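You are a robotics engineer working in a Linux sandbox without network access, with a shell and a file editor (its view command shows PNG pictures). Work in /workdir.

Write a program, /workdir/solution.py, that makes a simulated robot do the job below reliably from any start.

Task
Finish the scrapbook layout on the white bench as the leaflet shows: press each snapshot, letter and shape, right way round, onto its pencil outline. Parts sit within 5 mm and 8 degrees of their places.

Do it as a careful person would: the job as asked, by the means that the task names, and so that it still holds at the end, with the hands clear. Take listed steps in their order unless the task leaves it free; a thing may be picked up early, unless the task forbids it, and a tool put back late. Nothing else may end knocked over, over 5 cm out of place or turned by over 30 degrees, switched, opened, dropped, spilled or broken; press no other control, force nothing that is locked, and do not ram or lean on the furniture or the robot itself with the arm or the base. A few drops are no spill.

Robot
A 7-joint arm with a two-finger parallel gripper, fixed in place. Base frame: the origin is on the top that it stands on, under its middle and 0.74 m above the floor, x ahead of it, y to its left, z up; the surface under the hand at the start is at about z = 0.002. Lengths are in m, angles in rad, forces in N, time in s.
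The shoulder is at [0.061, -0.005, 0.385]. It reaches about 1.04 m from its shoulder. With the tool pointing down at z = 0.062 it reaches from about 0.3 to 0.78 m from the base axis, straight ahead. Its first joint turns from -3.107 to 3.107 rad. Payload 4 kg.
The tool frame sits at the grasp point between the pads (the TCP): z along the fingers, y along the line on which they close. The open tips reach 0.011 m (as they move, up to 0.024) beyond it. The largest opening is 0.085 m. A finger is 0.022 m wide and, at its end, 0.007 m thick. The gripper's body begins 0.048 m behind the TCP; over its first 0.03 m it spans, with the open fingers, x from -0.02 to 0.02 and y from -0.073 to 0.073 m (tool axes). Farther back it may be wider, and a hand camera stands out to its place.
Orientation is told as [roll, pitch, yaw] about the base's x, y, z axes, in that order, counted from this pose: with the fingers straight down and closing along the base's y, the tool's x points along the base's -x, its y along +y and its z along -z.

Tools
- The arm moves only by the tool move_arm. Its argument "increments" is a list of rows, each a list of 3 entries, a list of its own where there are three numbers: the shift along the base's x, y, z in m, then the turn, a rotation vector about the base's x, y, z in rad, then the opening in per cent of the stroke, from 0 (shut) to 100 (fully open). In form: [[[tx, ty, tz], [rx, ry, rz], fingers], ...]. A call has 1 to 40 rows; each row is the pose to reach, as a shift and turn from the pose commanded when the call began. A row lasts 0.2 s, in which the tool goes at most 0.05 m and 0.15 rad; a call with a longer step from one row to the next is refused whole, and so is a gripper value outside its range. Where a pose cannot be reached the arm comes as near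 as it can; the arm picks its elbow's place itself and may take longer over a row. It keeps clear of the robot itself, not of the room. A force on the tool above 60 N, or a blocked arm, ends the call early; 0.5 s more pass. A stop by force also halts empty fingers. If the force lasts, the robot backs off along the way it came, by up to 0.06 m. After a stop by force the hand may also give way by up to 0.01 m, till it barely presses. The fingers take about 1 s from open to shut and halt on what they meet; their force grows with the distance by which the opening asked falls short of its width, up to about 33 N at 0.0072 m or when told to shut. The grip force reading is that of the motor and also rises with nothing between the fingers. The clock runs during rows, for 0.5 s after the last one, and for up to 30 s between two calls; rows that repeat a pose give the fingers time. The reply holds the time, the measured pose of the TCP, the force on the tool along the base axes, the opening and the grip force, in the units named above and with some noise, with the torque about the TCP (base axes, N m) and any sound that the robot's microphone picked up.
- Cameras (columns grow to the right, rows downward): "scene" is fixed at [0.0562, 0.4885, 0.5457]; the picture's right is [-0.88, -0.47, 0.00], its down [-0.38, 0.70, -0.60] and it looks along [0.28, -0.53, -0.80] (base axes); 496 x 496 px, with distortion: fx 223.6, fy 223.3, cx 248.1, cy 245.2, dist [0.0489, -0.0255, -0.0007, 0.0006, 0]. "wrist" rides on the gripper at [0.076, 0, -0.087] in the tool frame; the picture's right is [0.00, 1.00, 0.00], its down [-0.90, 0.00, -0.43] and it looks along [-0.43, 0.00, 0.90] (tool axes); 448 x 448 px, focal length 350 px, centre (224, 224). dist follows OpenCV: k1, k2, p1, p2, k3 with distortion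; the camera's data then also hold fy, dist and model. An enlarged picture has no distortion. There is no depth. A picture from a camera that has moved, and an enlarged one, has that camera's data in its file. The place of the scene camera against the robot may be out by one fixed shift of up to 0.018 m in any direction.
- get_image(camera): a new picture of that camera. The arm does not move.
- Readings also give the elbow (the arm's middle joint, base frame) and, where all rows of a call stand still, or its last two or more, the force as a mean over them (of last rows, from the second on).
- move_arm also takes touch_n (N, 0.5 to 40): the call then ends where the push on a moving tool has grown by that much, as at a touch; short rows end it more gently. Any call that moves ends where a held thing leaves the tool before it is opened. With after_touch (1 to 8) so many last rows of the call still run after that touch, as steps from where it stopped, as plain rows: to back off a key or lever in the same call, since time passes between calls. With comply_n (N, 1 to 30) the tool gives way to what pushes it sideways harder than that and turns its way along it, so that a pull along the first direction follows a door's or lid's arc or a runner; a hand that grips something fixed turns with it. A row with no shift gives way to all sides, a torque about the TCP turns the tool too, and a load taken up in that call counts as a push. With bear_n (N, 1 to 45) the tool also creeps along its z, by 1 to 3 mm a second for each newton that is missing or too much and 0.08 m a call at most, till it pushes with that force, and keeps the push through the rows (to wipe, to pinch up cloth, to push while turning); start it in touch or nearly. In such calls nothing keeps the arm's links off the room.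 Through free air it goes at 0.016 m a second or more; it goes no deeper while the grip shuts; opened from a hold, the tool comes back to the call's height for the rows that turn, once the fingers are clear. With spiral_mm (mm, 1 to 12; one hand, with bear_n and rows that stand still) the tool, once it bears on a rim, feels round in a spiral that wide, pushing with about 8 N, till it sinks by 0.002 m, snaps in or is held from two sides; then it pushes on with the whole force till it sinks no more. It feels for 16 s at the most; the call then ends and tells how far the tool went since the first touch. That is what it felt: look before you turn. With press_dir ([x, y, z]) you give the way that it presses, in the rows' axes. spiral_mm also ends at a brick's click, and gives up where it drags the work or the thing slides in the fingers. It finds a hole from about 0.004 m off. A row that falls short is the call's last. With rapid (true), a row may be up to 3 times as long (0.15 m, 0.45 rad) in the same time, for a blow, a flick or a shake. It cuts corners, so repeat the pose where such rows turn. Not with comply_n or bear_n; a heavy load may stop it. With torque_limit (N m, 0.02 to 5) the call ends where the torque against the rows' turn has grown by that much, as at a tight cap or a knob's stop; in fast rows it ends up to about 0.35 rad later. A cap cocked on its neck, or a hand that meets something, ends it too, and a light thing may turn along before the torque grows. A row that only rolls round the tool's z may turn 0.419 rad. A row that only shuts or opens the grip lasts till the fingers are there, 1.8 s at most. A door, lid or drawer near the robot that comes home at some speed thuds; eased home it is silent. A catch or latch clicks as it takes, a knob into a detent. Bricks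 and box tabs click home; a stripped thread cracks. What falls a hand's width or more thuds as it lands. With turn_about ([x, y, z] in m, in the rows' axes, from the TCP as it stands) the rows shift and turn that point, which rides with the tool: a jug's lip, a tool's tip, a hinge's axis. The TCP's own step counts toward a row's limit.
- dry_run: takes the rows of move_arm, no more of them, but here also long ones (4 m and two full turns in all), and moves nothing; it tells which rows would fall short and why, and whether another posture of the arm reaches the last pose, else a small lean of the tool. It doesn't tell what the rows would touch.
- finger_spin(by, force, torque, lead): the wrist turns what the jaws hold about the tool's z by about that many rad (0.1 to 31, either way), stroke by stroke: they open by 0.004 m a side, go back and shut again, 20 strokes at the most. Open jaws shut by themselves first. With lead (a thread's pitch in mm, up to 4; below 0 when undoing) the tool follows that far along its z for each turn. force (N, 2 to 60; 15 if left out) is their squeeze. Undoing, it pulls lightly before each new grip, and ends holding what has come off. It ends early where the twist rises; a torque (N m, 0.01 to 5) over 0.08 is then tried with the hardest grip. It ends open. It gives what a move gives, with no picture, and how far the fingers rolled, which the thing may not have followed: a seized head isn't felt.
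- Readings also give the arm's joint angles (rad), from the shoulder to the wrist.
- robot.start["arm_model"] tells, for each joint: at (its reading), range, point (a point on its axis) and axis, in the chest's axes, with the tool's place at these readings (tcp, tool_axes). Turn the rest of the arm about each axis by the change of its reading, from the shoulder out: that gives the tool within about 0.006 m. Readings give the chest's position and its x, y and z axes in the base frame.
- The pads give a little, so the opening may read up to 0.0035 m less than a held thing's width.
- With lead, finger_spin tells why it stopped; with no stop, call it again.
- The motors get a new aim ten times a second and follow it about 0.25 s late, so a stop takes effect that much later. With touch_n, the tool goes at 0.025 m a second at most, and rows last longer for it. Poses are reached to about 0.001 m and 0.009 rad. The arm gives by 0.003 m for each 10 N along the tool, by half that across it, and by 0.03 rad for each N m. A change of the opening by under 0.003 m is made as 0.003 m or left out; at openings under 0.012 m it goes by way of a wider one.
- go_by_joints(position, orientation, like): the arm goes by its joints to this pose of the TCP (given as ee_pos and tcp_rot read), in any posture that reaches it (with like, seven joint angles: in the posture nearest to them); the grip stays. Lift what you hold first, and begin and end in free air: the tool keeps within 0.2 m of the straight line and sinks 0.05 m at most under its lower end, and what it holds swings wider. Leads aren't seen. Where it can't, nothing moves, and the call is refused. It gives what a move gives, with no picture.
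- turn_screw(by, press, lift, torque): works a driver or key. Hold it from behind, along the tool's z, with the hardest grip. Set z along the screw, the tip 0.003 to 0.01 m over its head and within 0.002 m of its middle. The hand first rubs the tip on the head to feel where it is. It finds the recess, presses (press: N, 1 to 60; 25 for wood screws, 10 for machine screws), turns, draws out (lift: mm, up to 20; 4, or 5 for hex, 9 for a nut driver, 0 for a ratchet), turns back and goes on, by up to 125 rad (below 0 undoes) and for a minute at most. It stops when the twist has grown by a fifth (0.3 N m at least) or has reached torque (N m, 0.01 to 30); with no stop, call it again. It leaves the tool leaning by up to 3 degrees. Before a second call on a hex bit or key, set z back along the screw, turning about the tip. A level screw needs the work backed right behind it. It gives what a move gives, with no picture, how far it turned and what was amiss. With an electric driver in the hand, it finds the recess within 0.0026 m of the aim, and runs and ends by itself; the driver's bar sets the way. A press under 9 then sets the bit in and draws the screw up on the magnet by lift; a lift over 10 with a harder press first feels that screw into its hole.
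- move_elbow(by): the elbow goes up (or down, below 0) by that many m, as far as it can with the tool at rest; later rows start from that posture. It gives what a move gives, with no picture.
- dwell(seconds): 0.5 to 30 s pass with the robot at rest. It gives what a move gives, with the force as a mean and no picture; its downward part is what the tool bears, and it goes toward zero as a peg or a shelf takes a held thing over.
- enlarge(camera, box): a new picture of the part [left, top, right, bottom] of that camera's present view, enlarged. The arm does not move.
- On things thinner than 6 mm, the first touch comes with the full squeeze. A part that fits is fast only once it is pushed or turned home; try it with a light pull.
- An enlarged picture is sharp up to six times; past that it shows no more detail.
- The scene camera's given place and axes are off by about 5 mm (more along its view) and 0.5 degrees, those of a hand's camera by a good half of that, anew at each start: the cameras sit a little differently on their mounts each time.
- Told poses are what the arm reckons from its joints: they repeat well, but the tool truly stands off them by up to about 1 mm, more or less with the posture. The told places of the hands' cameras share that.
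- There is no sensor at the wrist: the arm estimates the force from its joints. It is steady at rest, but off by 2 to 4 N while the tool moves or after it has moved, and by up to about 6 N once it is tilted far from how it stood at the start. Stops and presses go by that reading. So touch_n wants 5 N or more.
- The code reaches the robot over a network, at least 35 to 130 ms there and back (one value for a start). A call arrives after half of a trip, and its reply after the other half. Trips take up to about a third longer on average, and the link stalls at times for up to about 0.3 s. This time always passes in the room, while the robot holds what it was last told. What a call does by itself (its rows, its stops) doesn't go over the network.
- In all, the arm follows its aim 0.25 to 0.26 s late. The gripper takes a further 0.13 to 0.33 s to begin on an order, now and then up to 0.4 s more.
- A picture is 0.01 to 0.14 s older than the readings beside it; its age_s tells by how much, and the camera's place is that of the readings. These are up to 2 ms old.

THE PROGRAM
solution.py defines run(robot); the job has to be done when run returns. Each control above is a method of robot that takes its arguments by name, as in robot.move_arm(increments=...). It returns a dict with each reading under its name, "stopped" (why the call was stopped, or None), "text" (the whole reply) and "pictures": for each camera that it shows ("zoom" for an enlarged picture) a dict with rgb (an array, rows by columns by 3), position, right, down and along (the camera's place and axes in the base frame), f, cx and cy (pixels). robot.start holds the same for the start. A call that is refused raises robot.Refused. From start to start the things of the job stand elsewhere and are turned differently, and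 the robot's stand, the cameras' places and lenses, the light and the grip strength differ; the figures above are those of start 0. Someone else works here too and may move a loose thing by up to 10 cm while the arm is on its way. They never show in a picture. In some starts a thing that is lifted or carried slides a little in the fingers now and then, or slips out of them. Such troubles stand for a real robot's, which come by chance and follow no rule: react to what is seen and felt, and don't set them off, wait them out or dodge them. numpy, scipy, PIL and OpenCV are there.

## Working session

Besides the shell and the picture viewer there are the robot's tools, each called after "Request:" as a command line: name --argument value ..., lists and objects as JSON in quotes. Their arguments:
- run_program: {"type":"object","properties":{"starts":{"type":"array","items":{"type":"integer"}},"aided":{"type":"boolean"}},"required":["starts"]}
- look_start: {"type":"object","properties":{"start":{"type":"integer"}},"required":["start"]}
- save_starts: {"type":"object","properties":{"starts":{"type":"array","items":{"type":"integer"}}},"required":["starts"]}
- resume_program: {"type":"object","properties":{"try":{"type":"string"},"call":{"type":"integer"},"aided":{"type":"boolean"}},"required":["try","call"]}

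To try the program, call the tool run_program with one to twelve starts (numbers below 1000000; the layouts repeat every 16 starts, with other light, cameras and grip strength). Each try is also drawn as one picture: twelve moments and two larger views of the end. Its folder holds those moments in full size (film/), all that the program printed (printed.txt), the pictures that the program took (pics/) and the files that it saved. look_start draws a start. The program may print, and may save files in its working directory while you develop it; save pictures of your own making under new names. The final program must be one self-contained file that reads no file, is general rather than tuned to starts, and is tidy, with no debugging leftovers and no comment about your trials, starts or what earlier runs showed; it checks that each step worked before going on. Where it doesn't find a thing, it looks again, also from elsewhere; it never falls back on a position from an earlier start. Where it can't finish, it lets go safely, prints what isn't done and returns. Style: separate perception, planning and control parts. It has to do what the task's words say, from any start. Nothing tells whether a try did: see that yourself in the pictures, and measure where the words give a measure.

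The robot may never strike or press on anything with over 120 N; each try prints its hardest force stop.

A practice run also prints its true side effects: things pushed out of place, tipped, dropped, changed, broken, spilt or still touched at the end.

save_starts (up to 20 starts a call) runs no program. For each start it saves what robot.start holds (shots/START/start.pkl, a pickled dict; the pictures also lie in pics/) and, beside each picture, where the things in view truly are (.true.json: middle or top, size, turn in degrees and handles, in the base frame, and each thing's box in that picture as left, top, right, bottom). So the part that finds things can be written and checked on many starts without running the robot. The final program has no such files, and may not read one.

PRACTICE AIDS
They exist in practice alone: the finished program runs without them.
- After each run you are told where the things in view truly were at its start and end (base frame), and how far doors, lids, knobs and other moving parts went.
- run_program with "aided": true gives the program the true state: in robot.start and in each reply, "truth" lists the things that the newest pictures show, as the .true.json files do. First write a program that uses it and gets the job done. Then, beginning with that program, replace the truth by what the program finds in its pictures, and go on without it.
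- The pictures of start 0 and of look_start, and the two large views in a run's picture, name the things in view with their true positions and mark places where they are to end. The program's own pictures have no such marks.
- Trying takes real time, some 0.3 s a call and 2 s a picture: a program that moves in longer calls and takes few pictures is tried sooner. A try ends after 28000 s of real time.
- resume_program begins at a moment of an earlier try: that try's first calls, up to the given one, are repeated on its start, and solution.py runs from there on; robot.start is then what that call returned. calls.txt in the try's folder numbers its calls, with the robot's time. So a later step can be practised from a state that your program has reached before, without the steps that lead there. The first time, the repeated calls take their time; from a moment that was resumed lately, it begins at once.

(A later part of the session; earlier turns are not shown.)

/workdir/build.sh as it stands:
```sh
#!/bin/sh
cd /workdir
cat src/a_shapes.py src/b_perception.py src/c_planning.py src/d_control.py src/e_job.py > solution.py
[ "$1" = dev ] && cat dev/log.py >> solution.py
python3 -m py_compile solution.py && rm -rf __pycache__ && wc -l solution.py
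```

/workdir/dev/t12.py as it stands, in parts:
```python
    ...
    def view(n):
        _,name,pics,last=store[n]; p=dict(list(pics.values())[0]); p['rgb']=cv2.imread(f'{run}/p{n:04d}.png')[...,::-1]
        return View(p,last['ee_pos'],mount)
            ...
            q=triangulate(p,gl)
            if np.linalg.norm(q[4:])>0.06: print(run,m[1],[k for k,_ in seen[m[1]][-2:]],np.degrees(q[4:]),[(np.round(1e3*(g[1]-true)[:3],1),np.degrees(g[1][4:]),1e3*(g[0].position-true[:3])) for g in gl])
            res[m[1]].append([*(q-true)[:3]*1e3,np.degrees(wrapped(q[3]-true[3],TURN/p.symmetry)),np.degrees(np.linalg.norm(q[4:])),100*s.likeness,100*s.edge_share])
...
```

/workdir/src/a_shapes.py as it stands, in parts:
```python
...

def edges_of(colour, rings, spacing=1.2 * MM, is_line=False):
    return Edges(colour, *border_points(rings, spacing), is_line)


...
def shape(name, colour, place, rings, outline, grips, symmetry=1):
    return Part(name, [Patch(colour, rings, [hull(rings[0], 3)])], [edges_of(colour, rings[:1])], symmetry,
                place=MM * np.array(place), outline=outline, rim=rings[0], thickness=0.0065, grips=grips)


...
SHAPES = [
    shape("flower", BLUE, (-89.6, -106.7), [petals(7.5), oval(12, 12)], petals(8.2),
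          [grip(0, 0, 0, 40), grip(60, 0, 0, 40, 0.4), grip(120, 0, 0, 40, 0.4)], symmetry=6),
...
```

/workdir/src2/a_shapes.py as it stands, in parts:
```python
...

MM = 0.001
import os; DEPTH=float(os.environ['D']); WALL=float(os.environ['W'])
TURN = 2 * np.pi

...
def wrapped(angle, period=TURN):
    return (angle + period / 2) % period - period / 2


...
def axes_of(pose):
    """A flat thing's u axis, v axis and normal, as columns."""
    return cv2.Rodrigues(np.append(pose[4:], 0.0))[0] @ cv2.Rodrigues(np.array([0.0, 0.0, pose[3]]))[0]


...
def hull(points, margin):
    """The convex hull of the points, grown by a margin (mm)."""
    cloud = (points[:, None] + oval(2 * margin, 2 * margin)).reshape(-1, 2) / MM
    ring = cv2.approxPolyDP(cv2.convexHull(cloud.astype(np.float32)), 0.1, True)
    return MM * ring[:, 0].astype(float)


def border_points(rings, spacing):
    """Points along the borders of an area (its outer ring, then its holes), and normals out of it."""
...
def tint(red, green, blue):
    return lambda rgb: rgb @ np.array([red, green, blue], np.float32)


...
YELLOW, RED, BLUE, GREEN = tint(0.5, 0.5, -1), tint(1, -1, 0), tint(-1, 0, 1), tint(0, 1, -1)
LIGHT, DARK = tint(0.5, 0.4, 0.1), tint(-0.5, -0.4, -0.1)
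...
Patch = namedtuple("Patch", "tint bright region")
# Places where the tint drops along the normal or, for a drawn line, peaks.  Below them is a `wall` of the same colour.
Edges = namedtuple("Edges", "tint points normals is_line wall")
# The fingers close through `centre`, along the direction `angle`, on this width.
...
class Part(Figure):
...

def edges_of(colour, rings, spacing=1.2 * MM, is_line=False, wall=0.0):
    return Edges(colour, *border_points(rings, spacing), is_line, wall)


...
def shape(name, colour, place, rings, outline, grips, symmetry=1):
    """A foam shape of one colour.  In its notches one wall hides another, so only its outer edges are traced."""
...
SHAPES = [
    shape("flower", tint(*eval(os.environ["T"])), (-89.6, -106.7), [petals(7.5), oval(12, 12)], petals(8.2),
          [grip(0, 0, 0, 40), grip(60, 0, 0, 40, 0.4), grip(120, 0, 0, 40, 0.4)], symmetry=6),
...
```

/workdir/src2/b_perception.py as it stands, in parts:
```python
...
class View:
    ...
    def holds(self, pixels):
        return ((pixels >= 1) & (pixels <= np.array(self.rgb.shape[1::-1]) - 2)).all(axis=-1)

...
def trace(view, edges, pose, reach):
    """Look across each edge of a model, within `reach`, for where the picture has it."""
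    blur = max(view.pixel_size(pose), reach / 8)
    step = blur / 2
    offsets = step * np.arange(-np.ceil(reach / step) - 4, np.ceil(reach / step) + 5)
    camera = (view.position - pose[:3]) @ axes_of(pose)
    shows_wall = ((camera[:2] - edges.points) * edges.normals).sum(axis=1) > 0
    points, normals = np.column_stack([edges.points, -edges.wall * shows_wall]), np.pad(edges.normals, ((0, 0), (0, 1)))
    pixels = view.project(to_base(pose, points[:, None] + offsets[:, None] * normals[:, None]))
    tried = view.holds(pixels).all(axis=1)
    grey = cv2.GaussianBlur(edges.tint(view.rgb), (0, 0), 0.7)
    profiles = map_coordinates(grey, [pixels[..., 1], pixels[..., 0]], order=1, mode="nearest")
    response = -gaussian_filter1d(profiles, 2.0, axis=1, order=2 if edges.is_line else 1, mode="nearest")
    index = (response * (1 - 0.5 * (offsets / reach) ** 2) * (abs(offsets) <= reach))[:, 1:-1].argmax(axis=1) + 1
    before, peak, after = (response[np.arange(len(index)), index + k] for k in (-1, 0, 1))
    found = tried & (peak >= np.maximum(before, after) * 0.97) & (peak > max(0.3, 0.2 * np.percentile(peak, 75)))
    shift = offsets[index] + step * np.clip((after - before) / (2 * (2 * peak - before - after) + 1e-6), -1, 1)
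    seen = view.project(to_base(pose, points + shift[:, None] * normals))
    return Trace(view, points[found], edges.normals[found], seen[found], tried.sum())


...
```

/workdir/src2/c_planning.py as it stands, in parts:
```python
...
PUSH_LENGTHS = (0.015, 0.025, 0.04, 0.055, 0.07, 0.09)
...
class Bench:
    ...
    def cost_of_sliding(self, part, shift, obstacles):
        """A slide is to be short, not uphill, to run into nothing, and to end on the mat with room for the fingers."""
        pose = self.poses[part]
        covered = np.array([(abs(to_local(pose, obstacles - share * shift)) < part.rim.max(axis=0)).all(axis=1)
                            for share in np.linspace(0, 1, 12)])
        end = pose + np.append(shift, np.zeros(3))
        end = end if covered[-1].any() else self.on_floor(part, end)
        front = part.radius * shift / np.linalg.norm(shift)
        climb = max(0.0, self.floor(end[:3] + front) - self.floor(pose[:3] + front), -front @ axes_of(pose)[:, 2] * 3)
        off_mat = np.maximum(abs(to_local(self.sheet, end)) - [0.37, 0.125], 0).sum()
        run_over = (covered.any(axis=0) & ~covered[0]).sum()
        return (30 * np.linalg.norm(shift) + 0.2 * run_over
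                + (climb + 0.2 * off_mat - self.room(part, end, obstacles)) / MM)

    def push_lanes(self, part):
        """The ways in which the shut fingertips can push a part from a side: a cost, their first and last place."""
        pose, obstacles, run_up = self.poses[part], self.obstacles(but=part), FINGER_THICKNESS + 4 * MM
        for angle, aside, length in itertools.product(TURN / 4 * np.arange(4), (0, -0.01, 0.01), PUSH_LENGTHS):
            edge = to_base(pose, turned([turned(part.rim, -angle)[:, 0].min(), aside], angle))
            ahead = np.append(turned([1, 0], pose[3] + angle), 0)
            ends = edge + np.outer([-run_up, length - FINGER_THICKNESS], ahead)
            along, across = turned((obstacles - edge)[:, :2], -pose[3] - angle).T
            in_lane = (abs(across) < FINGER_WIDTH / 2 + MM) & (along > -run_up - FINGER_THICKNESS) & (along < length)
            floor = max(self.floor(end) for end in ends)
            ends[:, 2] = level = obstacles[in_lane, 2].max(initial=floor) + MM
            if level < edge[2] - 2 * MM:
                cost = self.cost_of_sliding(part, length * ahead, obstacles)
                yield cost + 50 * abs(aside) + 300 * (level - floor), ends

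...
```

View /workdir/v/a.png

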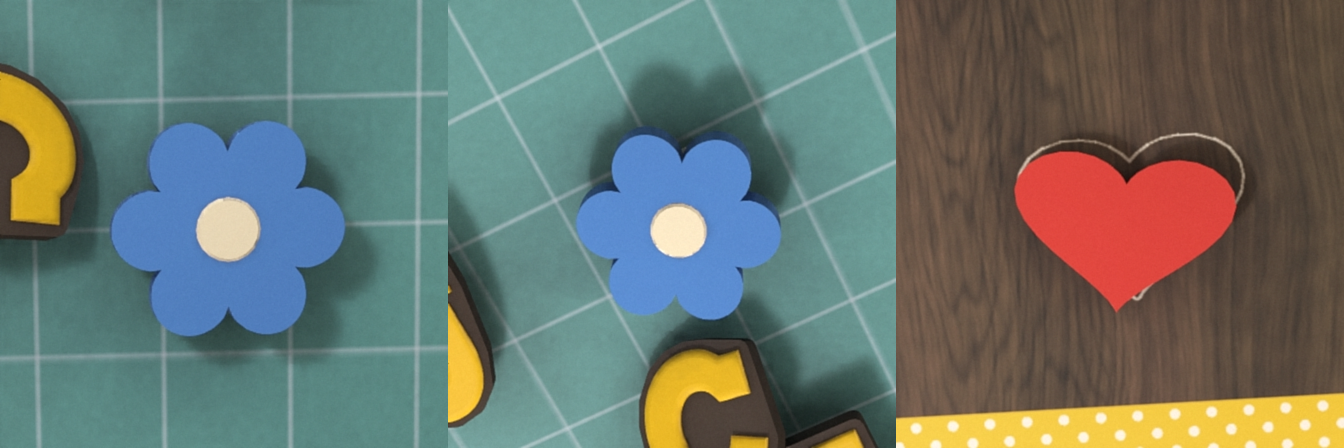

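```bash
cd /workdir && R="runs/016_start* runs/020_start6 runs/019_start3 runs/022_start1[134]"; rm -rf src3; cp -r src src3; python3 - <<'E'
def sub(f, a, b):
    s = open(f).read(); assert s.count(a) == 1, (f, a, s.count(a)); open(f, 'w').write(s.replace(a, b))
A, B = 'src3/a_shapes.py', 'src3/b_perception.py'
sub(A, "MM = 0.001\n", "MM = 0.001\nimport os; DEPTH=float(os.environ['D']); WALL=float(os.environ['W'])\n")
sub(A, '''# Places where the tint drops along the normal or, for a drawn line, peaks.
Edges = namedtuple("Edges", "tint points normals is_line")''', '''# Places where the tint drops along the normal or, for a drawn line, peaks.  Below them is a `wall` of the same colour.
Edges = namedtuple("Edges", "tint points normals is_line wall")''')
sub(A, '''def edges_of(colour, rings, spacing=1.2 * MM, is_line=False):
    return Edges(colour, *border_points(rings, spacing), is_line)''', '''def edges_of(colour, rings, spacing=1.2 * MM, is_line=False, wall=0.0):
    return Edges(colour, *border_points(rings, spacing), is_line, wall)''')
sub(A, "[edges_of(colour, rings[:1])], symmetry,", "[edges_of(colour, rings[:1], wall=0.0065)]+[edges_of(LIGHT if 0 else tint(1,0.5,-1), [r]) for r in rings[1:] if WALL], symmetry,")
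sub(A, 'shape("flower", BLUE,', 'shape("flower", tint(*eval(os.environ["T"])),')
sub(B, '''    tried = view.holds(pixels).all(axis=1)
''', '''    camera = (view.position - pose[:3]) @ axes_of(pose)
    wall_width = edges.wall * ((camera[:2] - edges.points) * edges.normals).sum(axis=1) / camera[2]
    tried = view.holds(pixels).all(axis=1) & (wall_width < DEPTH * MM)
''')
E
sed -i 's/>0.06: print/>0.09: print/' dev/t12.py
for dw in "0.5 0 0,-1,1" "0.5 1 0,-1,1" "0.5 1 -1,0,1" "0.9 1 -1,0,1"; do set -- $dw; echo $dw; T=$3 D=$1 W=$2 python3 dev/t12.py src3 $R | cut -c1-190; done
```

```text
0.5 0 0,-1,1
runs/016_start1 heart [35, 47] [ 5.4 -4.6] [(array([ 0.3, -0.9,  1.3]), array([0.7, 1.1]), array([ 84.6, -16.2, 381.3])), (array([ 1.4, -0.5,  1.5]), array([-1.6,  1.6]), array([116.5, 156.3
heart 31 mean [  0.3  -0.4  -0.2  -0.    2.1  94.  100. ] sd [0.7 0.4 0.8 0.3 1.5 2.1 0. ] min [ -1.2  -1.2  -1.6  -0.8   0.2  90.5 100. ] max [  1.2   0.6   1.8   0.4   7.1  97.2 100. ]
flower 28 mean [ 0.1 -0.3 -1.4  0.   1.  88.3 97.9] sd [0.5 0.5 0.5 0.2 0.7 3.3 2.7] min [-0.9 -1.7 -2.5 -0.4  0.1 81.6 87.5] max [  1.    1.    0.2   0.4   3.1  93.4 100. ]
heart 37 mean [ 0.2 -0.2  0.1 94.8 99.1] sd [0.6 0.4 0.3 1.2 2.4] min [-1.1 -1.2 -0.6 92.9 88.7] max [  1.4   0.7   0.5  97.1 100. ]
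flower 35 mean [ 0.2 -0.4 -0.  91.  93. ] sd [0.6 0.5 0.2 2.5 6.2] min [-0.9 -1.4 -0.5 83.3 78.4] max [  1.7   0.4   0.4  94.3 100. ]
0.5 1 0,-1,1
runs/016_start1 heart [35, 47] [ 5.4 -4.6] [(array([ 0.3, -0.9,  1.3]), array([0.7, 1.1]), array([ 84.6, -16.2, 381.3])), (array([ 1.4, -0.5,  1.5]), array([-1.6,  1.6]), array([116.5, 156.3
heart 31 mean [  0.3  -0.4  -0.2  -0.    2.1  94.  100. ] sd [0.7 0.4 0.8 0.3 1.5 2.1 0. ] min [ -1.2  -1.2  -1.6  -0.8   0.2  90.5 100. ] max [  1.2   0.6   1.8   0.4   7.1  97.2 100. ]
flower 28 mean [ 0.1 -0.3 -1.3  0.   0.8 88.  98. ] sd [0.5 0.5 0.6 0.2 0.5 3.3 1.9] min [-0.9 -1.6 -2.5 -0.4  0.2 81.3 91.1] max [  1.    1.    0.4   0.6   1.9  93.  100. ]
heart 37 mean [ 0.2 -0.2  0.1 94.8 99.1] sd [0.6 0.4 0.3 1.2 2.4] min [-1.1 -1.2 -0.6 92.9 88.7] max [  1.4   0.7   0.5  97.1 100. ]
flower 35 mean [ 0.2 -0.3 -0.  90.9 90.5] sd [0.6 0.5 0.2 2.5 7.9] min [-0.9 -1.3 -0.5 83.4 75.9] max [  1.6   0.5   0.6  94.4 100. ]
0.5 1 -1,0,1
runs/016_start1 heart [35, 47] [ 5.4 -4.6] [(array([ 0.3, -0.9,  1.3]), array([0.7, 1.1]), array([ 84.6, -16.2, 381.3])), (array([ 1.4, -0.5,  1.5]), array([-1.6,  1.6]), array([116.5, 156.3
heart 31 mean [  0.3  -0.4  -0.2  -0.    2.1  94.  100. ] sd [0.7 0.4 0.8 0.3 1.5 2.1 0. ] min [ -1.2  -1.2  -1.6  -0.8   0.2  90.5 100. ] max [  1.2   0.6   1.8   0.4   7.1  97.2 100. ]
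flower 28 mean [ 0.1 -0.3 -1.3  0.   0.8 87.2 99.2] sd [0.5 0.5 0.6 0.2 0.4 4.1 1.8] min [-0.9 -1.6 -2.5 -0.4  0.1 79.  91.1] max [  1.    1.    0.4   0.5   1.8  94.8 100. ]
heart 37 mean [ 0.2 -0.2  0.1 94.8 99.1] sd [0.6 0.4 0.3 1.2 2.4] min [-1.1 -1.2 -0.6 92.9 88.7] max [  1.4   0.7   0.5  97.1 100. ]
flower 35 mean [ 0.2 -0.3 -0.1 92.6 92.4] sd [0.6 0.5 0.2 3.5 6.3] min [-0.8 -1.3 -0.5 87.  80.3] max [  1.6   0.5   0.4  97.  100. ]
0.9 1 -1,0,1
runs/016_start1 heart [35, 47] [ 4.4 -3. ] [(array([ 0.4, -0.9,  1.5]), array([0.4, 1.4]), array([ 84.6, -16.2, 381.3])), (array([ 1.6, -0.2,  1.9]), array([-1.7,  2. ]), array([116.5, 156.3
runs/022_start13 heart [37, 49] [4.5 4.4] [(array([ 1.3, -0.1,  1.1]), array([-0.1,  0.7]), array([ 75.6,   2.9, 368. ])), (array([ 1.5, -2.9,  4.5]), array([-0.7, -0.2]), array([  76.1, -16
heart 31 mean [ 0.3 -0.3 -0.2 -0.   1.9 94.2 99.5] sd [0.7 0.4 0.8 0.3 1.4 2.2 1. ] min [-1.2 -1.2 -1.6 -0.9  0.3 90.3 96.7] max [  1.2   0.6   1.7   0.4   6.3  97.3 100. ]
flower 28 mean [ 0.1 -0.3 -1.3  0.   0.8 87.3 99.2] sd [0.6 0.5 0.6 0.2 0.5 4.1 1.8] min [-0.9 -1.6 -2.5 -0.4  0.1 79.1 90.7] max [  1.    1.    0.4   0.5   1.9  94.9 100. ]
heart 37 mean [ 0.2 -0.2  0.1 94.8 98.6] sd [0.6 0.4 0.3 1.2 2.5] min [-1.1 -1.2 -0.5 92.9 89.2] max [  1.4   0.7   0.5  97.1 100. ]
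flower 35 mean [ 0.2 -0.3 -0.  92.6 92.4] sd [0.6 0.5 0.2 3.5 6.2] min [-0.8 -1.3 -0.5 87.  80.7] max [  1.6   0.5   0.5  97.1 100. ]
```

```bash
cd /workdir && python3 - <<'E'
def sub(f, a, b):
    s = open(f).read(); assert s.count(a) == 1, (f, a, s.count(a)); open(f, 'w').write(s.replace(a, b))
A, B, C = 'src/a_shapes.py', 'src/b_perception.py', 'src/c_planning.py'
sub(A, '''# Places where the tint drops along the normal or, for a drawn line, peaks.
Edges = namedtuple("Edges", "tint points normals is_line")''', '''# Places where the tint drops along the normal or, for a drawn line, peaks.  A `wall` of the same colour may lie below.
Edges = namedtuple("Edges", "tint points normals is_line wall")''')
sub(A, '''def edges_of(colour, rings, spacing=1.2 * MM, is_line=False):
    return Edges(colour, *border_points(rings, spacing), is_line)''', '''def edges_of(colour, rings, spacing=1.2 * MM, is_line=False, wall=0.0):
    return Edges(colour, *border_points(rings, spacing), is_line, wall)''')
sub(A, '''    return Part(name, [Patch(colour, rings, [hull(rings[0], 3)])], [edges_of(colour, rings[:1])], symmetry,
                place=MM * np.array(place), outline=outline, rim=rings[0], thickness=0.0065, grips=grips)''',
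'''    """A foam shape of one colour; further rings are light dots on it."""
    thickness = 0.0065
    edges = [edges_of(colour, rings[:1], wall=thickness)] + [edges_of(YELLOW, [dot]) for dot in rings[1:]]
    return Part(name, [Patch(colour, rings, [hull(rings[0], 3)])], edges, symmetry,
                place=MM * np.array(place), outline=outline, rim=rings[0], thickness=thickness, grips=grips)''')
sub(B, '''    """Look across each edge of a model, within `reach`, for where the picture has it."""''', '''    """Look across each edge of a model, within `reach`, for where the picture has it; not where its wall shows."""''')
sub(B, '''    tried = view.holds(pixels).all(axis=1)
''', '''    camera = (view.position - pose[:3]) @ axes_of(pose)
    wall_width = edges.wall * ((camera[:2] - edges.points) * edges.normals).sum(axis=1) / camera[2]
    tried = view.holds(pixels).all(axis=1) & (wall_width < 0.7 * MM)
''')
sub(C, "        run_over = (covered.any(axis=0) & ~covered[0]).sum()\n", "        run_over = ((covered.any(axis=0) & ~covered[0]) | covered[-1]).sum()\n")
sub(C, '''        for angle, aside, length in itertools.product(TURN / 4 * np.arange(4), (0, -0.01, 0.01), PUSH_LENGTHS):
''', '''        askew = wrapped(self.sheet[3] - pose[3], TURN / 4)
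        angles = np.add.outer([0, askew] if abs(askew) > 0.15 else [0], TURN / 4 * np.arange(4)).ravel()
        for angle, aside, length in itertools.product(angles, (0, -0.01, 0.01), PUSH_LENGTHS):
''')
sub(C, '''        """The ways in which the shut fingertips can push a part from a side: a cost, their first and last place."""''',
'''        """Ways to push a part along its axes or the sheet's: a cost, and the shut fingertips' first and last place."""''')
E
R="runs/016_start* runs/020_start6 runs/019_start3 runs/022_start1[134]"; python3 dev/t12.py src $R | tail -4 | cut -c1-190; rm -rf src2 src3; ./build.sh dev; python3 dev/t10.py 2>&1 | cut -c1-150
```

```text
heart 31 mean [  0.3  -0.4  -0.2  -0.    2.   94.2 100. ] sd [0.7 0.4 0.7 0.3 1.3 2.2 0. ] min [ -1.2  -1.2  -1.6  -0.8   0.5  90.5 100. ] max [  1.2   0.6   1.7   0.4   5.6  97.2 100. ]
flower 28 mean [ 0.1 -0.3 -1.4  0.   0.7 87.4 99.2] sd [0.5 0.5 0.6 0.2 0.5 4.1 1.9] min [-0.9 -1.6 -2.5 -0.4  0.1 79.1 90.4] max [  1.    1.    0.4   0.4   1.8  95.  100. ]
heart 37 mean [ 0.2 -0.2  0.1 94.8 98.9] sd [0.6 0.4 0.3 1.2 2.3] min [-1.1 -1.2 -0.6 92.9 91.7] max [  1.4   0.7   0.5  97.1 100. ]
flower 35 mean [ 0.2 -0.3 -0.  92.6 93.4] sd [0.6 0.5 0.2 3.5 5.5] min [-0.9 -1.3 -0.5 87.  84.7] max [  1.6   0.5   0.5  97.  100. ]
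1644 solution.py
U (3, -67, 18, 0, 0) room -3.7 push from [-30.16 -64.78] by [29. -0.] tipz 5.0 yaw/lean [-3.142 -0.1  ] cpu 0.6
pink (150, -26, 0, 0, 0) room -6.0 push from [150.  27.] by [ -0. -19.] tipz 5.0 yaw/lean [-1.571  0.   ] cpu 0.6
pink (25, -4, 0, 0, 0) room -7.0 push from [25. 49.] by [ -0. -44.] tipz 5.0 yaw/lean [-1.571  0.   ] cpu 0.6
pink (45, -7, 0, 3.5, -7) room -4.6 push from [43.989 46.   ] by [ -0. -94.] tipz 5.0 yaw/lean [-4.712  0.3  ] cpu 0.5
pink (45, -7, 0, 3.5, 7) room -4.6 push from [43.989 46.   ] by [ -0. -94.] tipz 5.0 yaw/lean [-4.712  0.3  ] cpu 0.5
pink (130, -20, 0, 3.5, 7) room -5.6 push from [ 90.209 -17.78 ] by [44. -0.] tipz 11.0 yaw/lean [-3.142 -0.1  ] cpu 0.5
pink (130, -20, 0, 3.5, -7) room -5.6 push from [127.816  33.   ] by [ -0. -59.] tipz 5.0 yaw/lean [-4.712  0.4  ] cpu 0.5
pink (88, -14, 0, 6, 0) room 3.0 plans 15 Hold(grip=Grip(angle=np.float64(0.0), centre=array([0., 0.]), width=0.056, penalty=0.0), twist=np.float64(-1
green (199, -34, 0, 4.5, 10) room -6.0 push from [191.336 -87.   ] by [ 0. 94.] tipz 4.0 yaw/lean [-1.571  0.4  ] cpu 0.4
green (300, -34, 0, 4.5, -10) room -5.0 push from [302.22  19.  ] by [ -0. -94.] tipz 4.0 yaw/lean [-4.712 -0.1  ] cpu 0.5
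teal (44, 40, 0, 6, 0) room 3.0 plans 38 Hold(grip=Grip(angle=np.float64(0.0), centre=array([0., 0.]), width=0.056, penalty=0.0), twist=np.float64(-1.
teal (-60, 5, 0, 0, 0) room -4.0 push from [-60. -48.] by [ 0. 44.] tipz 5.0 yaw/lean [-1.571  0.   ] cpu 0.6
R (-60, 70, 10, 0, 0) room 3.0 plans 0 cpu 0.0
U (44, -20, 0, 4, 0) room 3.0 plans 4 Hold(grip=Grip(angle=np.float64(1.5707963267948966), centre=array([0., 0.]), width=0.04, penalty=0.0), twist=np.
F (45, -66, 0, 0, 0) room 3.0 plans 5 Hold(grip=Grip(angle=np.float64(1.5707963267948966), centre=array([-0.004,  0.   ]), width=0.04, penalty=0.0), t
C (-100, 66, 30, 0, 0) room -1.4 push from [-69.544  66.   ] by [-19.   0.] tipz 5.0 yaw/lean [-3.142  0.   ] cpu 0.5
green room -0.006571514024634078
   [ 238.501 -156.14     4.   ] [19.     0.036] [-1.569  0.1  ]
   [ 238.509 -165.565    4.   ] [19.     0.036] [-4.71 -0.1 ]
   [ 344.491 -146.435   18.   ] [-94.    -0.18] [-1.569  0.1  ]
   [ 238.501 -156.14     4.   ] [19.     0.036] [-1.569  0.1  ]
   [ 238.509 -165.565    4.   ] [19.     0.036] [-4.71 -0.1 ]
heart room -0.00555427482128713
   [353.776 249.325   5.   ] [-59.   0.] [-1.571  0.   ]
   [353.832 259.271   5.   ] [-59.   0.] [-1.571  0.   ]
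   [353.776 249.325   5.   ] [-59.   0.] [-1.571  0.   ]
   [353.832 259.271   5.   ] [-59.   0.] [-1.571  0.   ]
   [295.499 249.131   5.   ] [29.  0.] [-1.571  0.   ]
heart room -0.005753804215381353
   [331.514 190.49   11.   ] [-6.245 43.555] [-2.999  0.   ]
   [341.402 191.936  11.   ] [-6.245 43.555] [-2.999  0.   ]
```

```bash
cd /workdir && ./build.sh dev && cat dev/end.py
```

```text
1644 solution.py
"""end.py RUN... : errors of the last true poses in the log's store"""
```

Request:
run_program --starts '[8,12,15,3,5,0]' --aided true

```text
start 8: the program ran to its end; ended at 683 s after 481 calls; force stops 0; side effects: none; picture: runs/023_start8/film.png
truly, at the start (base frame, m): foam sticker c middle [0.318, 0.411, 0.014], turned -90.0 degrees; foam sticker r middle [0.396, 0.477, 0.014], turned -90.0 degrees; foam sticker o middle [0.24, 0.345, 0.014], turned -90.0 degrees; foam sticker p middle [0.318, 0.477, 0.014], turned -90.0 degrees; foam sticker f middle [0.24, 0.477, 0.014], turned -90.0 degrees; foam sticker u middle [0.396, 0.411, 0.014], turned -90.0 degrees; foam sticker n middle [0.318, 0.345, 0.014], turned -90.0 degrees; teal framed snapshot middle [0.39, -0.162, 0.014], turned -90.0 degrees; pink framed snapshot middle [0.27, -0.115, 0.014], turned -90.0 degrees; green framed snapshot middle [0.27, -0.21, 0.014], turned -90.0 degrees; red foam heart middle [0.237, 0.411, 0.014], turned -90.0 degrees; blue foam flower middle [0.396, 0.345, 0.015], turned -90.0 degrees; scrapbook layout leaflet middle [0.587, 0.136, 0.133], turned -90.0 degrees; pencil marked layout sheet middle [0.31, 0.12, 0.004], turned -90.0 degrees
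truly, at the end (base frame, m): foam sticker c middle [0.417, 0.227, 0.008], turned -89.0 degrees; foam sticker r middle [0.416, 0.187, 0.008], turned -91.0 degrees; foam sticker o middle [0.417, 0.148, 0.008], turned -89.0 degrees; foam sticker p middle [0.417, 0.108, 0.008], turned -91.0 degrees; foam sticker f middle [0.204, 0.091, 0.008], turned -90.0 degrees; foam sticker u middle [0.204, 0.051, 0.008], turned -90.0 degrees; foam sticker n middle [0.203, 0.011, 0.008], turned -91.0 degrees; teal framed snapshot middle [0.31, 0.207, 0.007], turned -90.0 degrees; pink framed snapshot middle [0.31, 0.119, 0.007], turned -90.0 degrees; green framed snapshot middle [0.31, 0.032, 0.007], turned -89.0 degrees; red foam heart middle [0.414, 0.021, 0.007], turned -90.0 degrees; blue foam flower middle [0.204, 0.21, 0.008], turned -90.0 degrees; pencil marked layout sheet middle [0.31, 0.12, 0.004], turned -90.0 degrees; scrapbook layout leaflet middle [0.587, 0.136, 0.133], turned -90.0 degrees
All parts are pressed onto their outlines.
real 1098 cpu 68 calls 481

start 12: the program ran to its end; ended at 754 s after 547 calls; force stops 0; side effects: none; picture: runs/023_start12/film.png
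truly, at the start (base frame, m): foam sticker c middle [0.318, 0.461, 0.014], turned -90.0 degrees; foam sticker r middle [0.396, 0.527, 0.014], turned -90.0 degrees; foam sticker o middle [0.24, 0.395, 0.014], turned -90.0 degrees; foam sticker p middle [0.318, 0.527, 0.014], turned -90.0 degrees; foam sticker f middle [0.24, 0.527, 0.014], turned -90.0 degrees; foam sticker u middle [0.396, 0.461, 0.014], turned -90.0 degrees; foam sticker n middle [0.318, 0.395, 0.014], turned -90.0 degrees; teal framed snapshot middle [0.39, -0.112, 0.014], turned -90.0 degrees; pink framed snapshot middle [0.27, -0.065, 0.014], turned -90.0 degrees; green framed snapshot middle [0.27, -0.16, 0.014], turned -90.0 degrees; red foam heart middle [0.237, 0.461, 0.014], turned -90.0 degrees; blue foam flower middle [0.396, 0.395, 0.015], turned -90.0 degrees; pencil marked layout sheet middle [0.31, 0.17, 0.004], turned -90.0 degrees; scrapbook layout leaflet middle [0.579, 0.17, 0.133], turned -90.0 degrees
truly, at the end (base frame, m): foam sticker c middle [0.416, 0.276, 0.008], turned -90.0 degrees; foam sticker r middle [0.417, 0.239, 0.008], turned -91.0 degrees; foam sticker o middle [0.418, 0.198, 0.008], turned -90.0 degrees; foam sticker p middle [0.417, 0.159, 0.008], turned -91.0 degrees; foam sticker f middle [0.203, 0.14, 0.008], turned -89.0 degrees; foam sticker u middle [0.203, 0.103, 0.008], turned -90.0 degrees; foam sticker n middle [0.203, 0.063, 0.008], turned -90.0 degrees; teal framed snapshot middle [0.31, 0.258, 0.007], turned -90.0 degrees; pink framed snapshot middle [0.31, 0.17, 0.007], turned -90.0 degrees; green framed snapshot middle [0.31, 0.083, 0.007], turned -90.0 degrees; red foam heart middle [0.414, 0.071, 0.007], turned -90.0 degrees; blue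 foam flower middle [0.204, 0.26, 0.008], turned -90.0 degrees; pencil marked layout sheet middle [0.31, 0.171, 0.004], turned -90.0 degrees; scrapbook layout leaflet middle [0.579, 0.17, 0.133], turned -90.0 degrees
While laying the letter P: it slipped out of the fingers
All parts are pressed onto their outlines.
real 1138 cpu 72 calls 547

start 15: the program ran to its end; ended at 751 s after 539 calls; force stops 0; side effects: none; picture: runs/023_start15/film.png
truly, at the start (base frame, m): foam sticker c middle [0.318, 0.411, 0.014], turned -90.0 degrees; foam sticker r middle [0.396, 0.477, 0.014], turned -90.0 degrees; foam sticker o middle [0.24, 0.345, 0.014], turned -90.0 degrees; foam sticker p middle [0.318, 0.477, 0.014], turned -90.0 degrees; foam sticker f middle [0.24, 0.477, 0.014], turned -90.0 degrees; foam sticker u middle [0.396, 0.411, 0.014], turned -90.0 degrees; foam sticker n middle [0.318, 0.345, 0.014], turned -90.0 degrees; teal framed snapshot middle [0.39, -0.162, 0.014], turned -90.0 degrees; pink framed snapshot middle [0.27, -0.115, 0.014], turned -90.0 degrees; green framed snapshot middle [0.27, -0.21, 0.014], turned -90.0 degrees; red foam heart middle [0.237, 0.411, 0.014], turned -90.0 degrees; blue foam flower middle [0.396, 0.345, 0.015], turned -90.0 degrees; scrapbook layout leaflet middle [0.579, 0.12, 0.133], turned -90.0 degrees; pencil marked layout sheet middle [0.31, 0.12, 0.004], turned -90.0 degrees
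truly, at the end (base frame, m): foam sticker c middle [0.418, 0.226, 0.008], turned -91.0 degrees; foam sticker r middle [0.417, 0.187, 0.008], turned -91.0 degrees; foam sticker o middle [0.418, 0.147, 0.008], turned -87.0 degrees; foam sticker p middle [0.417, 0.11, 0.008], turned -91.0 degrees; foam sticker f middle [0.203, 0.092, 0.008], turned -91.0 degrees; foam sticker u middle [0.204, 0.051, 0.008], turned -91.0 degrees; foam sticker n middle [0.203, 0.012, 0.008], turned -90.0 degrees; teal framed snapshot middle [0.31, 0.208, 0.007], turned -90.0 degrees; pink framed snapshot middle [0.31, 0.119, 0.007], turned -91.0 degrees; green framed snapshot middle [0.309, 0.032, 0.007], turned -90.0 degrees; red foam heart middle [0.412, 0.021, 0.007], turned -90.0 degrees; blue foam flower middle [0.202, 0.209, 0.008], turned -90.0 degrees; pencil marked layout sheet middle [0.31, 0.121, 0.004], turned -90.0 degrees; scrapbook layout leaflet middle [0.579, 0.12, 0.133], turned -90.0 degrees
While laying the letter U: stopped in row 11: the held thing left the tool; the commanded pose is now the measured one
All parts are pressed onto their outlines.
real 1117 cpu 71 calls 539

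start 3: the program ran to its end; ended at 622 s after 472 calls; force stops 0; side effects: none; picture: runs/023_start3/film.png
truly, at the start (base frame, m): foam sticker c middle [0.586, 0.136, 0.014], turned -135.0 degrees; foam sticker r middle [0.688, 0.128, 0.014], turned -135.0 degrees; foam sticker o middle [0.484, 0.145, 0.014], turned -135.0 degrees; foam sticker p middle [0.633, 0.183, 0.014], turned -135.0 degrees; foam sticker f middle [0.578, 0.238, 0.014], turned -135.0 degrees; foam sticker u middle [0.641, 0.081, 0.014], turned -135.0 degrees; foam sticker n middle [0.54, 0.09, 0.014], turned -135.0 degrees; teal framed snapshot middle [0.232, -0.32, 0.014], turned -135.0 degrees; pink framed snapshot middle [0.18, -0.202, 0.014], turned -135.0 degrees; green framed snapshot middle [0.113, -0.269, 0.014], turned -135.0 degrees; red foam heart middle [0.529, 0.194, 0.014], turned -135.0 degrees; blue foam flower middle [0.595, 0.035, 0.015], turned -135.0 degrees; scrapbook layout leaflet middle [0.63, -0.187, 0.133], turned -134.0 degrees; pencil marked layout sheet middle [0.375, -0.064, 0.004], turned -135.0 degrees
truly, at the end (base frame, m): foam sticker c middle [0.526, -0.063, 0.008], turned -135.0 degrees; foam sticker r middle [0.498, -0.092, 0.008], turned -137.0 degrees; foam sticker o middle [0.471, -0.119, 0.008], turned -135.0 degrees; foam sticker p middle [0.443, -0.148, 0.008], turned -136.0 degrees; foam sticker f middle [0.28, -0.008, 0.008], turned -134.0 degrees; foam sticker u middle [0.252, -0.037, 0.008], turned -135.0 degrees; foam sticker n middle [0.223, -0.065, 0.008], turned -136.0 degrees; teal framed snapshot middle [0.438, -0.001, 0.007], turned -136.0 degrees; pink framed snapshot middle [0.376, -0.064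, 0.007], turned -135.0 degrees; green framed snapshot middle [0.314, -0.125, 0.007], turned -135.0 degrees; red foam heart middle [0.38, -0.207, 0.007], turned -134.0 degrees; blue foam flower middle [0.363, 0.075, 0.008], turned -135.0 degrees; pencil marked layout sheet middle [0.376, -0.064, 0.004], turned -135.0 degrees; scrapbook layout leaflet middle [0.63, -0.187, 0.133], turned -134.0 degrees
All parts are pressed onto their outlines.
real 1069 cpu 68 calls 472

start 5: the program ran to its end; ended at 796 s after 551 calls; force stops 0; side effects: none; picture: runs/023_start5/film.png
truly, at the start (base frame, m): foam sticker c middle [0.318, 0.411, 0.014], turned -90.0 degrees; foam sticker r middle [0.396, 0.477, 0.014], turned -90.0 degrees; foam sticker o middle [0.24, 0.345, 0.014], turned -90.0 degrees; foam sticker p middle [0.318, 0.477, 0.014], turned -90.0 degrees; foam sticker f middle [0.24, 0.477, 0.014], turned -90.0 degrees; foam sticker u middle [0.396, 0.411, 0.014], turned -90.0 degrees; foam sticker n middle [0.318, 0.345, 0.014], turned -90.0 degrees; teal framed snapshot middle [0.39, -0.162, 0.014], turned -90.0 degrees; pink framed snapshot middle [0.27, -0.115, 0.014], turned -90.0 degrees; green framed snapshot middle [0.27, -0.21, 0.014], turned -90.0 degrees; red foam heart middle [0.237, 0.411, 0.014], turned -90.0 degrees; blue foam flower middle [0.396, 0.345, 0.015], turned -90.0 degrees; scrapbook layout leaflet middle [0.58, 0.122, 0.133], turned -91.0 degrees; pencil marked layout sheet middle [0.31, 0.12, 0.004], turned -90.0 degrees
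truly, at the end (base frame, m): foam sticker c middle [0.418, 0.227, 0.008], turned -90.0 degrees; foam sticker r middle [0.417, 0.188, 0.008], turned -91.0 degrees; foam sticker o middle [0.418, 0.15, 0.008], turned -91.0 degrees; foam sticker p middle [0.418, 0.107, 0.008], turned -91.0 degrees; foam sticker f middle [0.204, 0.092, 0.008], turned -91.0 degrees; foam sticker u middle [0.204, 0.052, 0.008], turned -90.0 degrees; foam sticker n middle [0.204, 0.012, 0.008], turned -90.0 degrees; teal framed snapshot middle [0.31, 0.208, 0.007], turned -90.0 degrees; pink framed snapshot middle [0.309, 0.119, 0.007], turned -90.0 degrees; green framed snapshot middle [0.31, 0.032, 0.007], turned -90.0 degrees; red foam heart middle [0.413, 0.021, 0.007], turned -90.0 degrees; blue foam flower middle [0.203, 0.21, 0.008], turned -90.0 degrees; pencil marked layout sheet middle [0.31, 0.12, 0.004], turned -90.0 degrees; scrapbook layout leaflet middle [0.58, 0.122, 0.133], turned -91.0 degrees
While laying the green snapshot: stopped in row 3: the held thing left the tool; the commanded pose is now the measured one
While laying the pink snapshot: stopped in row 3: the held thing left the tool; the commanded pose is now the measured one
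All parts are pressed onto their outlines.
real 1178 cpu 76 calls 551

start 0: the program ran to its end; ended at 771 s after 539 calls; force stops 0; side effects: none; picture: runs/023_start0/film.png
truly, at the start (base frame, m): foam sticker c middle [0.318, 0.411, 0.014], turned -90.0 degrees; foam sticker r middle [0.396, 0.477, 0.014], turned -90.0 degrees; foam sticker o middle [0.24, 0.345, 0.014], turned -90.0 degrees; foam sticker p middle [0.318, 0.477, 0.014], turned -90.0 degrees; foam sticker f middle [0.24, 0.477, 0.014], turned -90.0 degrees; foam sticker u middle [0.396, 0.411, 0.014], turned -90.0 degrees; foam sticker n middle [0.318, 0.345, 0.014], turned -90.0 degrees; teal framed snapshot middle [0.39, -0.162, 0.014], turned -90.0 degrees; pink framed snapshot middle [0.27, -0.115, 0.014], turned -90.0 degrees; green framed snapshot middle [0.27, -0.21, 0.014], turned -90.0 degrees; red foam heart middle [0.237, 0.411, 0.014], turned -90.0 degrees; blue foam flower middle [0.396, 0.345, 0.015], turned -90.0 degrees; scrapbook layout leaflet middle [0.586, 0.114, 0.133], turned -89.0 degrees; pencil marked layout sheet middle [0.31, 0.12, 0.004], turned -90.0 degrees
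truly, at the end (base frame, m): foam sticker c middle [0.416, 0.228, 0.008], turned -90.0 degrees; foam sticker r middle [0.418, 0.187, 0.008], turned -91.0 degrees; foam sticker o middle [0.415, 0.149, 0.008], turned -91.0 degrees; foam sticker p middle [0.416, 0.109, 0.008], turned -91.0 degrees; foam sticker f middle [0.203, 0.091, 0.008], turned -90.0 degrees; foam sticker u middle [0.203, 0.051, 0.008], turned -90.0 degrees; foam sticker n middle [0.203, 0.011, 0.008], turned -90.0 degrees; teal framed snapshot middle [0.31, 0.207, 0.007], turned -90.0 degrees; pink framed snapshot middle [0.309, 0.118, 0.007], turned -91.0 degrees; green framed snapshot middle [0.311, 0.033, 0.007], turned -90.0 degrees; red foam heart middle [0.413, 0.02, 0.007], turned -90.0 degrees; blue foam flower middle [0.203, 0.21, 0.008], turned -90.0 degrees; pencil marked layout sheet middle [0.31, 0.12, 0.004], turned -90.0 degrees; scrapbook layout leaflet middle [0.586, 0.114, 0.133], turned -89.0 degrees
All parts are pressed onto their outlines.
real 1171 cpu 73 calls 539
```

```bash
cd /workdir && ls runs | head -20 | tr '\n' ' '; grep -l -E "bear_n|touch_n=(1|2|3)[0-9]" dev/*.py runs/00*/solution.py 2>/dev/null; cat dev/x3.py | tail -22; cat runs/017_start5/printed.txt | cut -c1-150 | head -30; ls v | head -50 | tr '\n' ' '
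```

```text
002_start3 003_start0 004_start0 005_start0 006_start0 007_start0 008_start0 009_start0 010_start1 010_start3 010_start9 011_start1 011_start2 011_start3 011_start4 011_start5 011_start6 012_start1 013_start1 014_start1 dev/e4.py
runs/006_start0/solution.py
import numpy as np, cv2
from scipy.spatial.transform import Rotation
def run(robot):
    k = [0]; S = [np.array(robot.start['ee_pos'])]
    def go(w, d=(0,0,0), n=3, rot=(0,0,0), **kw):
        r = robot.move_arm(increments=[[[x*min(1,(i+1)/max(1,n-1)) for x in d],[x*min(1,(i+1)/max(1,n-1)) for x in rot],100*w/85] for i in range(n)], **kw)
        print(f"{r['t']:.1f}", r['ee_pos'], r['ft_force'], f"w{r['gripper_width']*1e3:.1f} f{r['grasp_force']:.1f}", (r['stopped'] or '')[:60]); S[0] = np.array(r['ee_pos'])
    def pic():
        r = robot.get_image(camera='wrist'); k[0] += 1
        cv2.imwrite(f'p{k[0]:04d}.png', r['pictures']['wrist']['rgb'][..., ::-1])
        t = r['truth']; t = t if isinstance(t, list) else t['things']
        print('  pic', k[0], [(x['name'][-6:], x['centre'], x['yaw'], x['tilt']) for x in t if 'pink' in x['name'] or x['name'].endswith(' u')])
    def to(p, w=0, n=8, **kw): go(w, np.array(p) - S[0], n, **kw)
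    pic(); go(0, (0,0,-0.0015)); go(0); pic()
    go(0, (-0.012,0.004,0), n=8); pic()
    go(0, (0,0,-0.0015)); go(0, (0.006,-0.002,0), n=8); pic()
    go(0, (0,0,0.02)); pic()
    to([0.302, 0.122, 0.055]); go(0, (0,0,-0.025), n=9, touch_n=5); go(0, (0,0,-0.002)); pic()
    go(0, (0.0,0.012,0), n=8); pic()
    go(0, (0,0,0.02)); pic()
  pic 1 [('cker u', [0.243, 0.117, 0.008], -72.0, 0), ('apshot', [0.309, 0.121, 0.007], -90.0, 0)]
453.0 [0.237, 0.1175, 0.0362] [0.5, 2.4, 5.1] w0.0 f27.0 
454.2 [0.237, 0.1175, 0.0361] [0.5, 2.4, 5.1] w0.0 f26.4 
  pic 2 [('cker u', [0.243, 0.117, 0.008], -72.0, 0), ('apshot', [0.309, 0.121, 0.007], -90.0, 0)]
456.5 [0.2274, 0.1214, 0.0363] [5.5, 0.4, 6.0] w0.0 f26.6 
  pic 3 [('cker u', [0.242, 0.117, 0.008], -72.0, 0), ('apshot', [0.309, 0.121, 0.007], -90.0, 0)]
457.8 [0.2272, 0.1215, 0.0362] [5.2, 0.6, 9.1] w0.0 f26.7 
460.0 [0.2278, 0.121, 0.0362] [-2.0, 5.6, 9.4] w0.0 f26.5 
  pic 4 [('cker u', [0.242, 0.117, 0.008], -72.0, 0), ('apshot', [0.309, 0.121, 0.007], -90.0, 0)]
461.3 [0.2311, 0.1195, 0.0531] [0.3, 0.9, 1.1] w0.0 f24.8 
  pic 5 [('cker u', [0.243, 0.116, 0.008], -72.0, 0), ('apshot', [0.309, 0.121, 0.007], -90.0, 0)]
463.6 [0.3019, 0.1216, 0.0551] [-0.1, 0.2, 0.2] w0.0 f24.9 
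465.8 [0.3021, 0.1222, 0.0356] [-0.1, 0.6, 3.8] w0.0 f27.1 stopped in row 8: the force on the tool changed by as much a
467.0 [0.3021, 0.1222, 0.0356] [-0.6, 0.4, 8.8] w0.0 f27.0 
  pic 6 [('cker u', [0.243, 0.116, 0.008], -72.0, 0), ('apshot', [0.309, 0.121, 0.007], -90.0, 0)]
469.3 [0.302, 0.1328, 0.0357] [0.6, -4.3, 9.1] w0.0 f26.6 
  pic 7 [('cker u', [0.243, 0.116, 0.008], -72.0, 0), ('apshot', [0.309, 0.121, 0.007], -90.0, 0)]
470.6 [0.302, 0.1344, 0.0534] [0.7, -0.2, 1.1] w0.0 f24.3 
  pic 8 [('cker u', [0.243, 0.116, 0.008], -72.0, 0), ('apshot', [0.309, 0.121, 0.007], -90.0, 0)]
a.png inhand.png leaf.png m0.png m1.png m2.png m3.png sheet.png 
```

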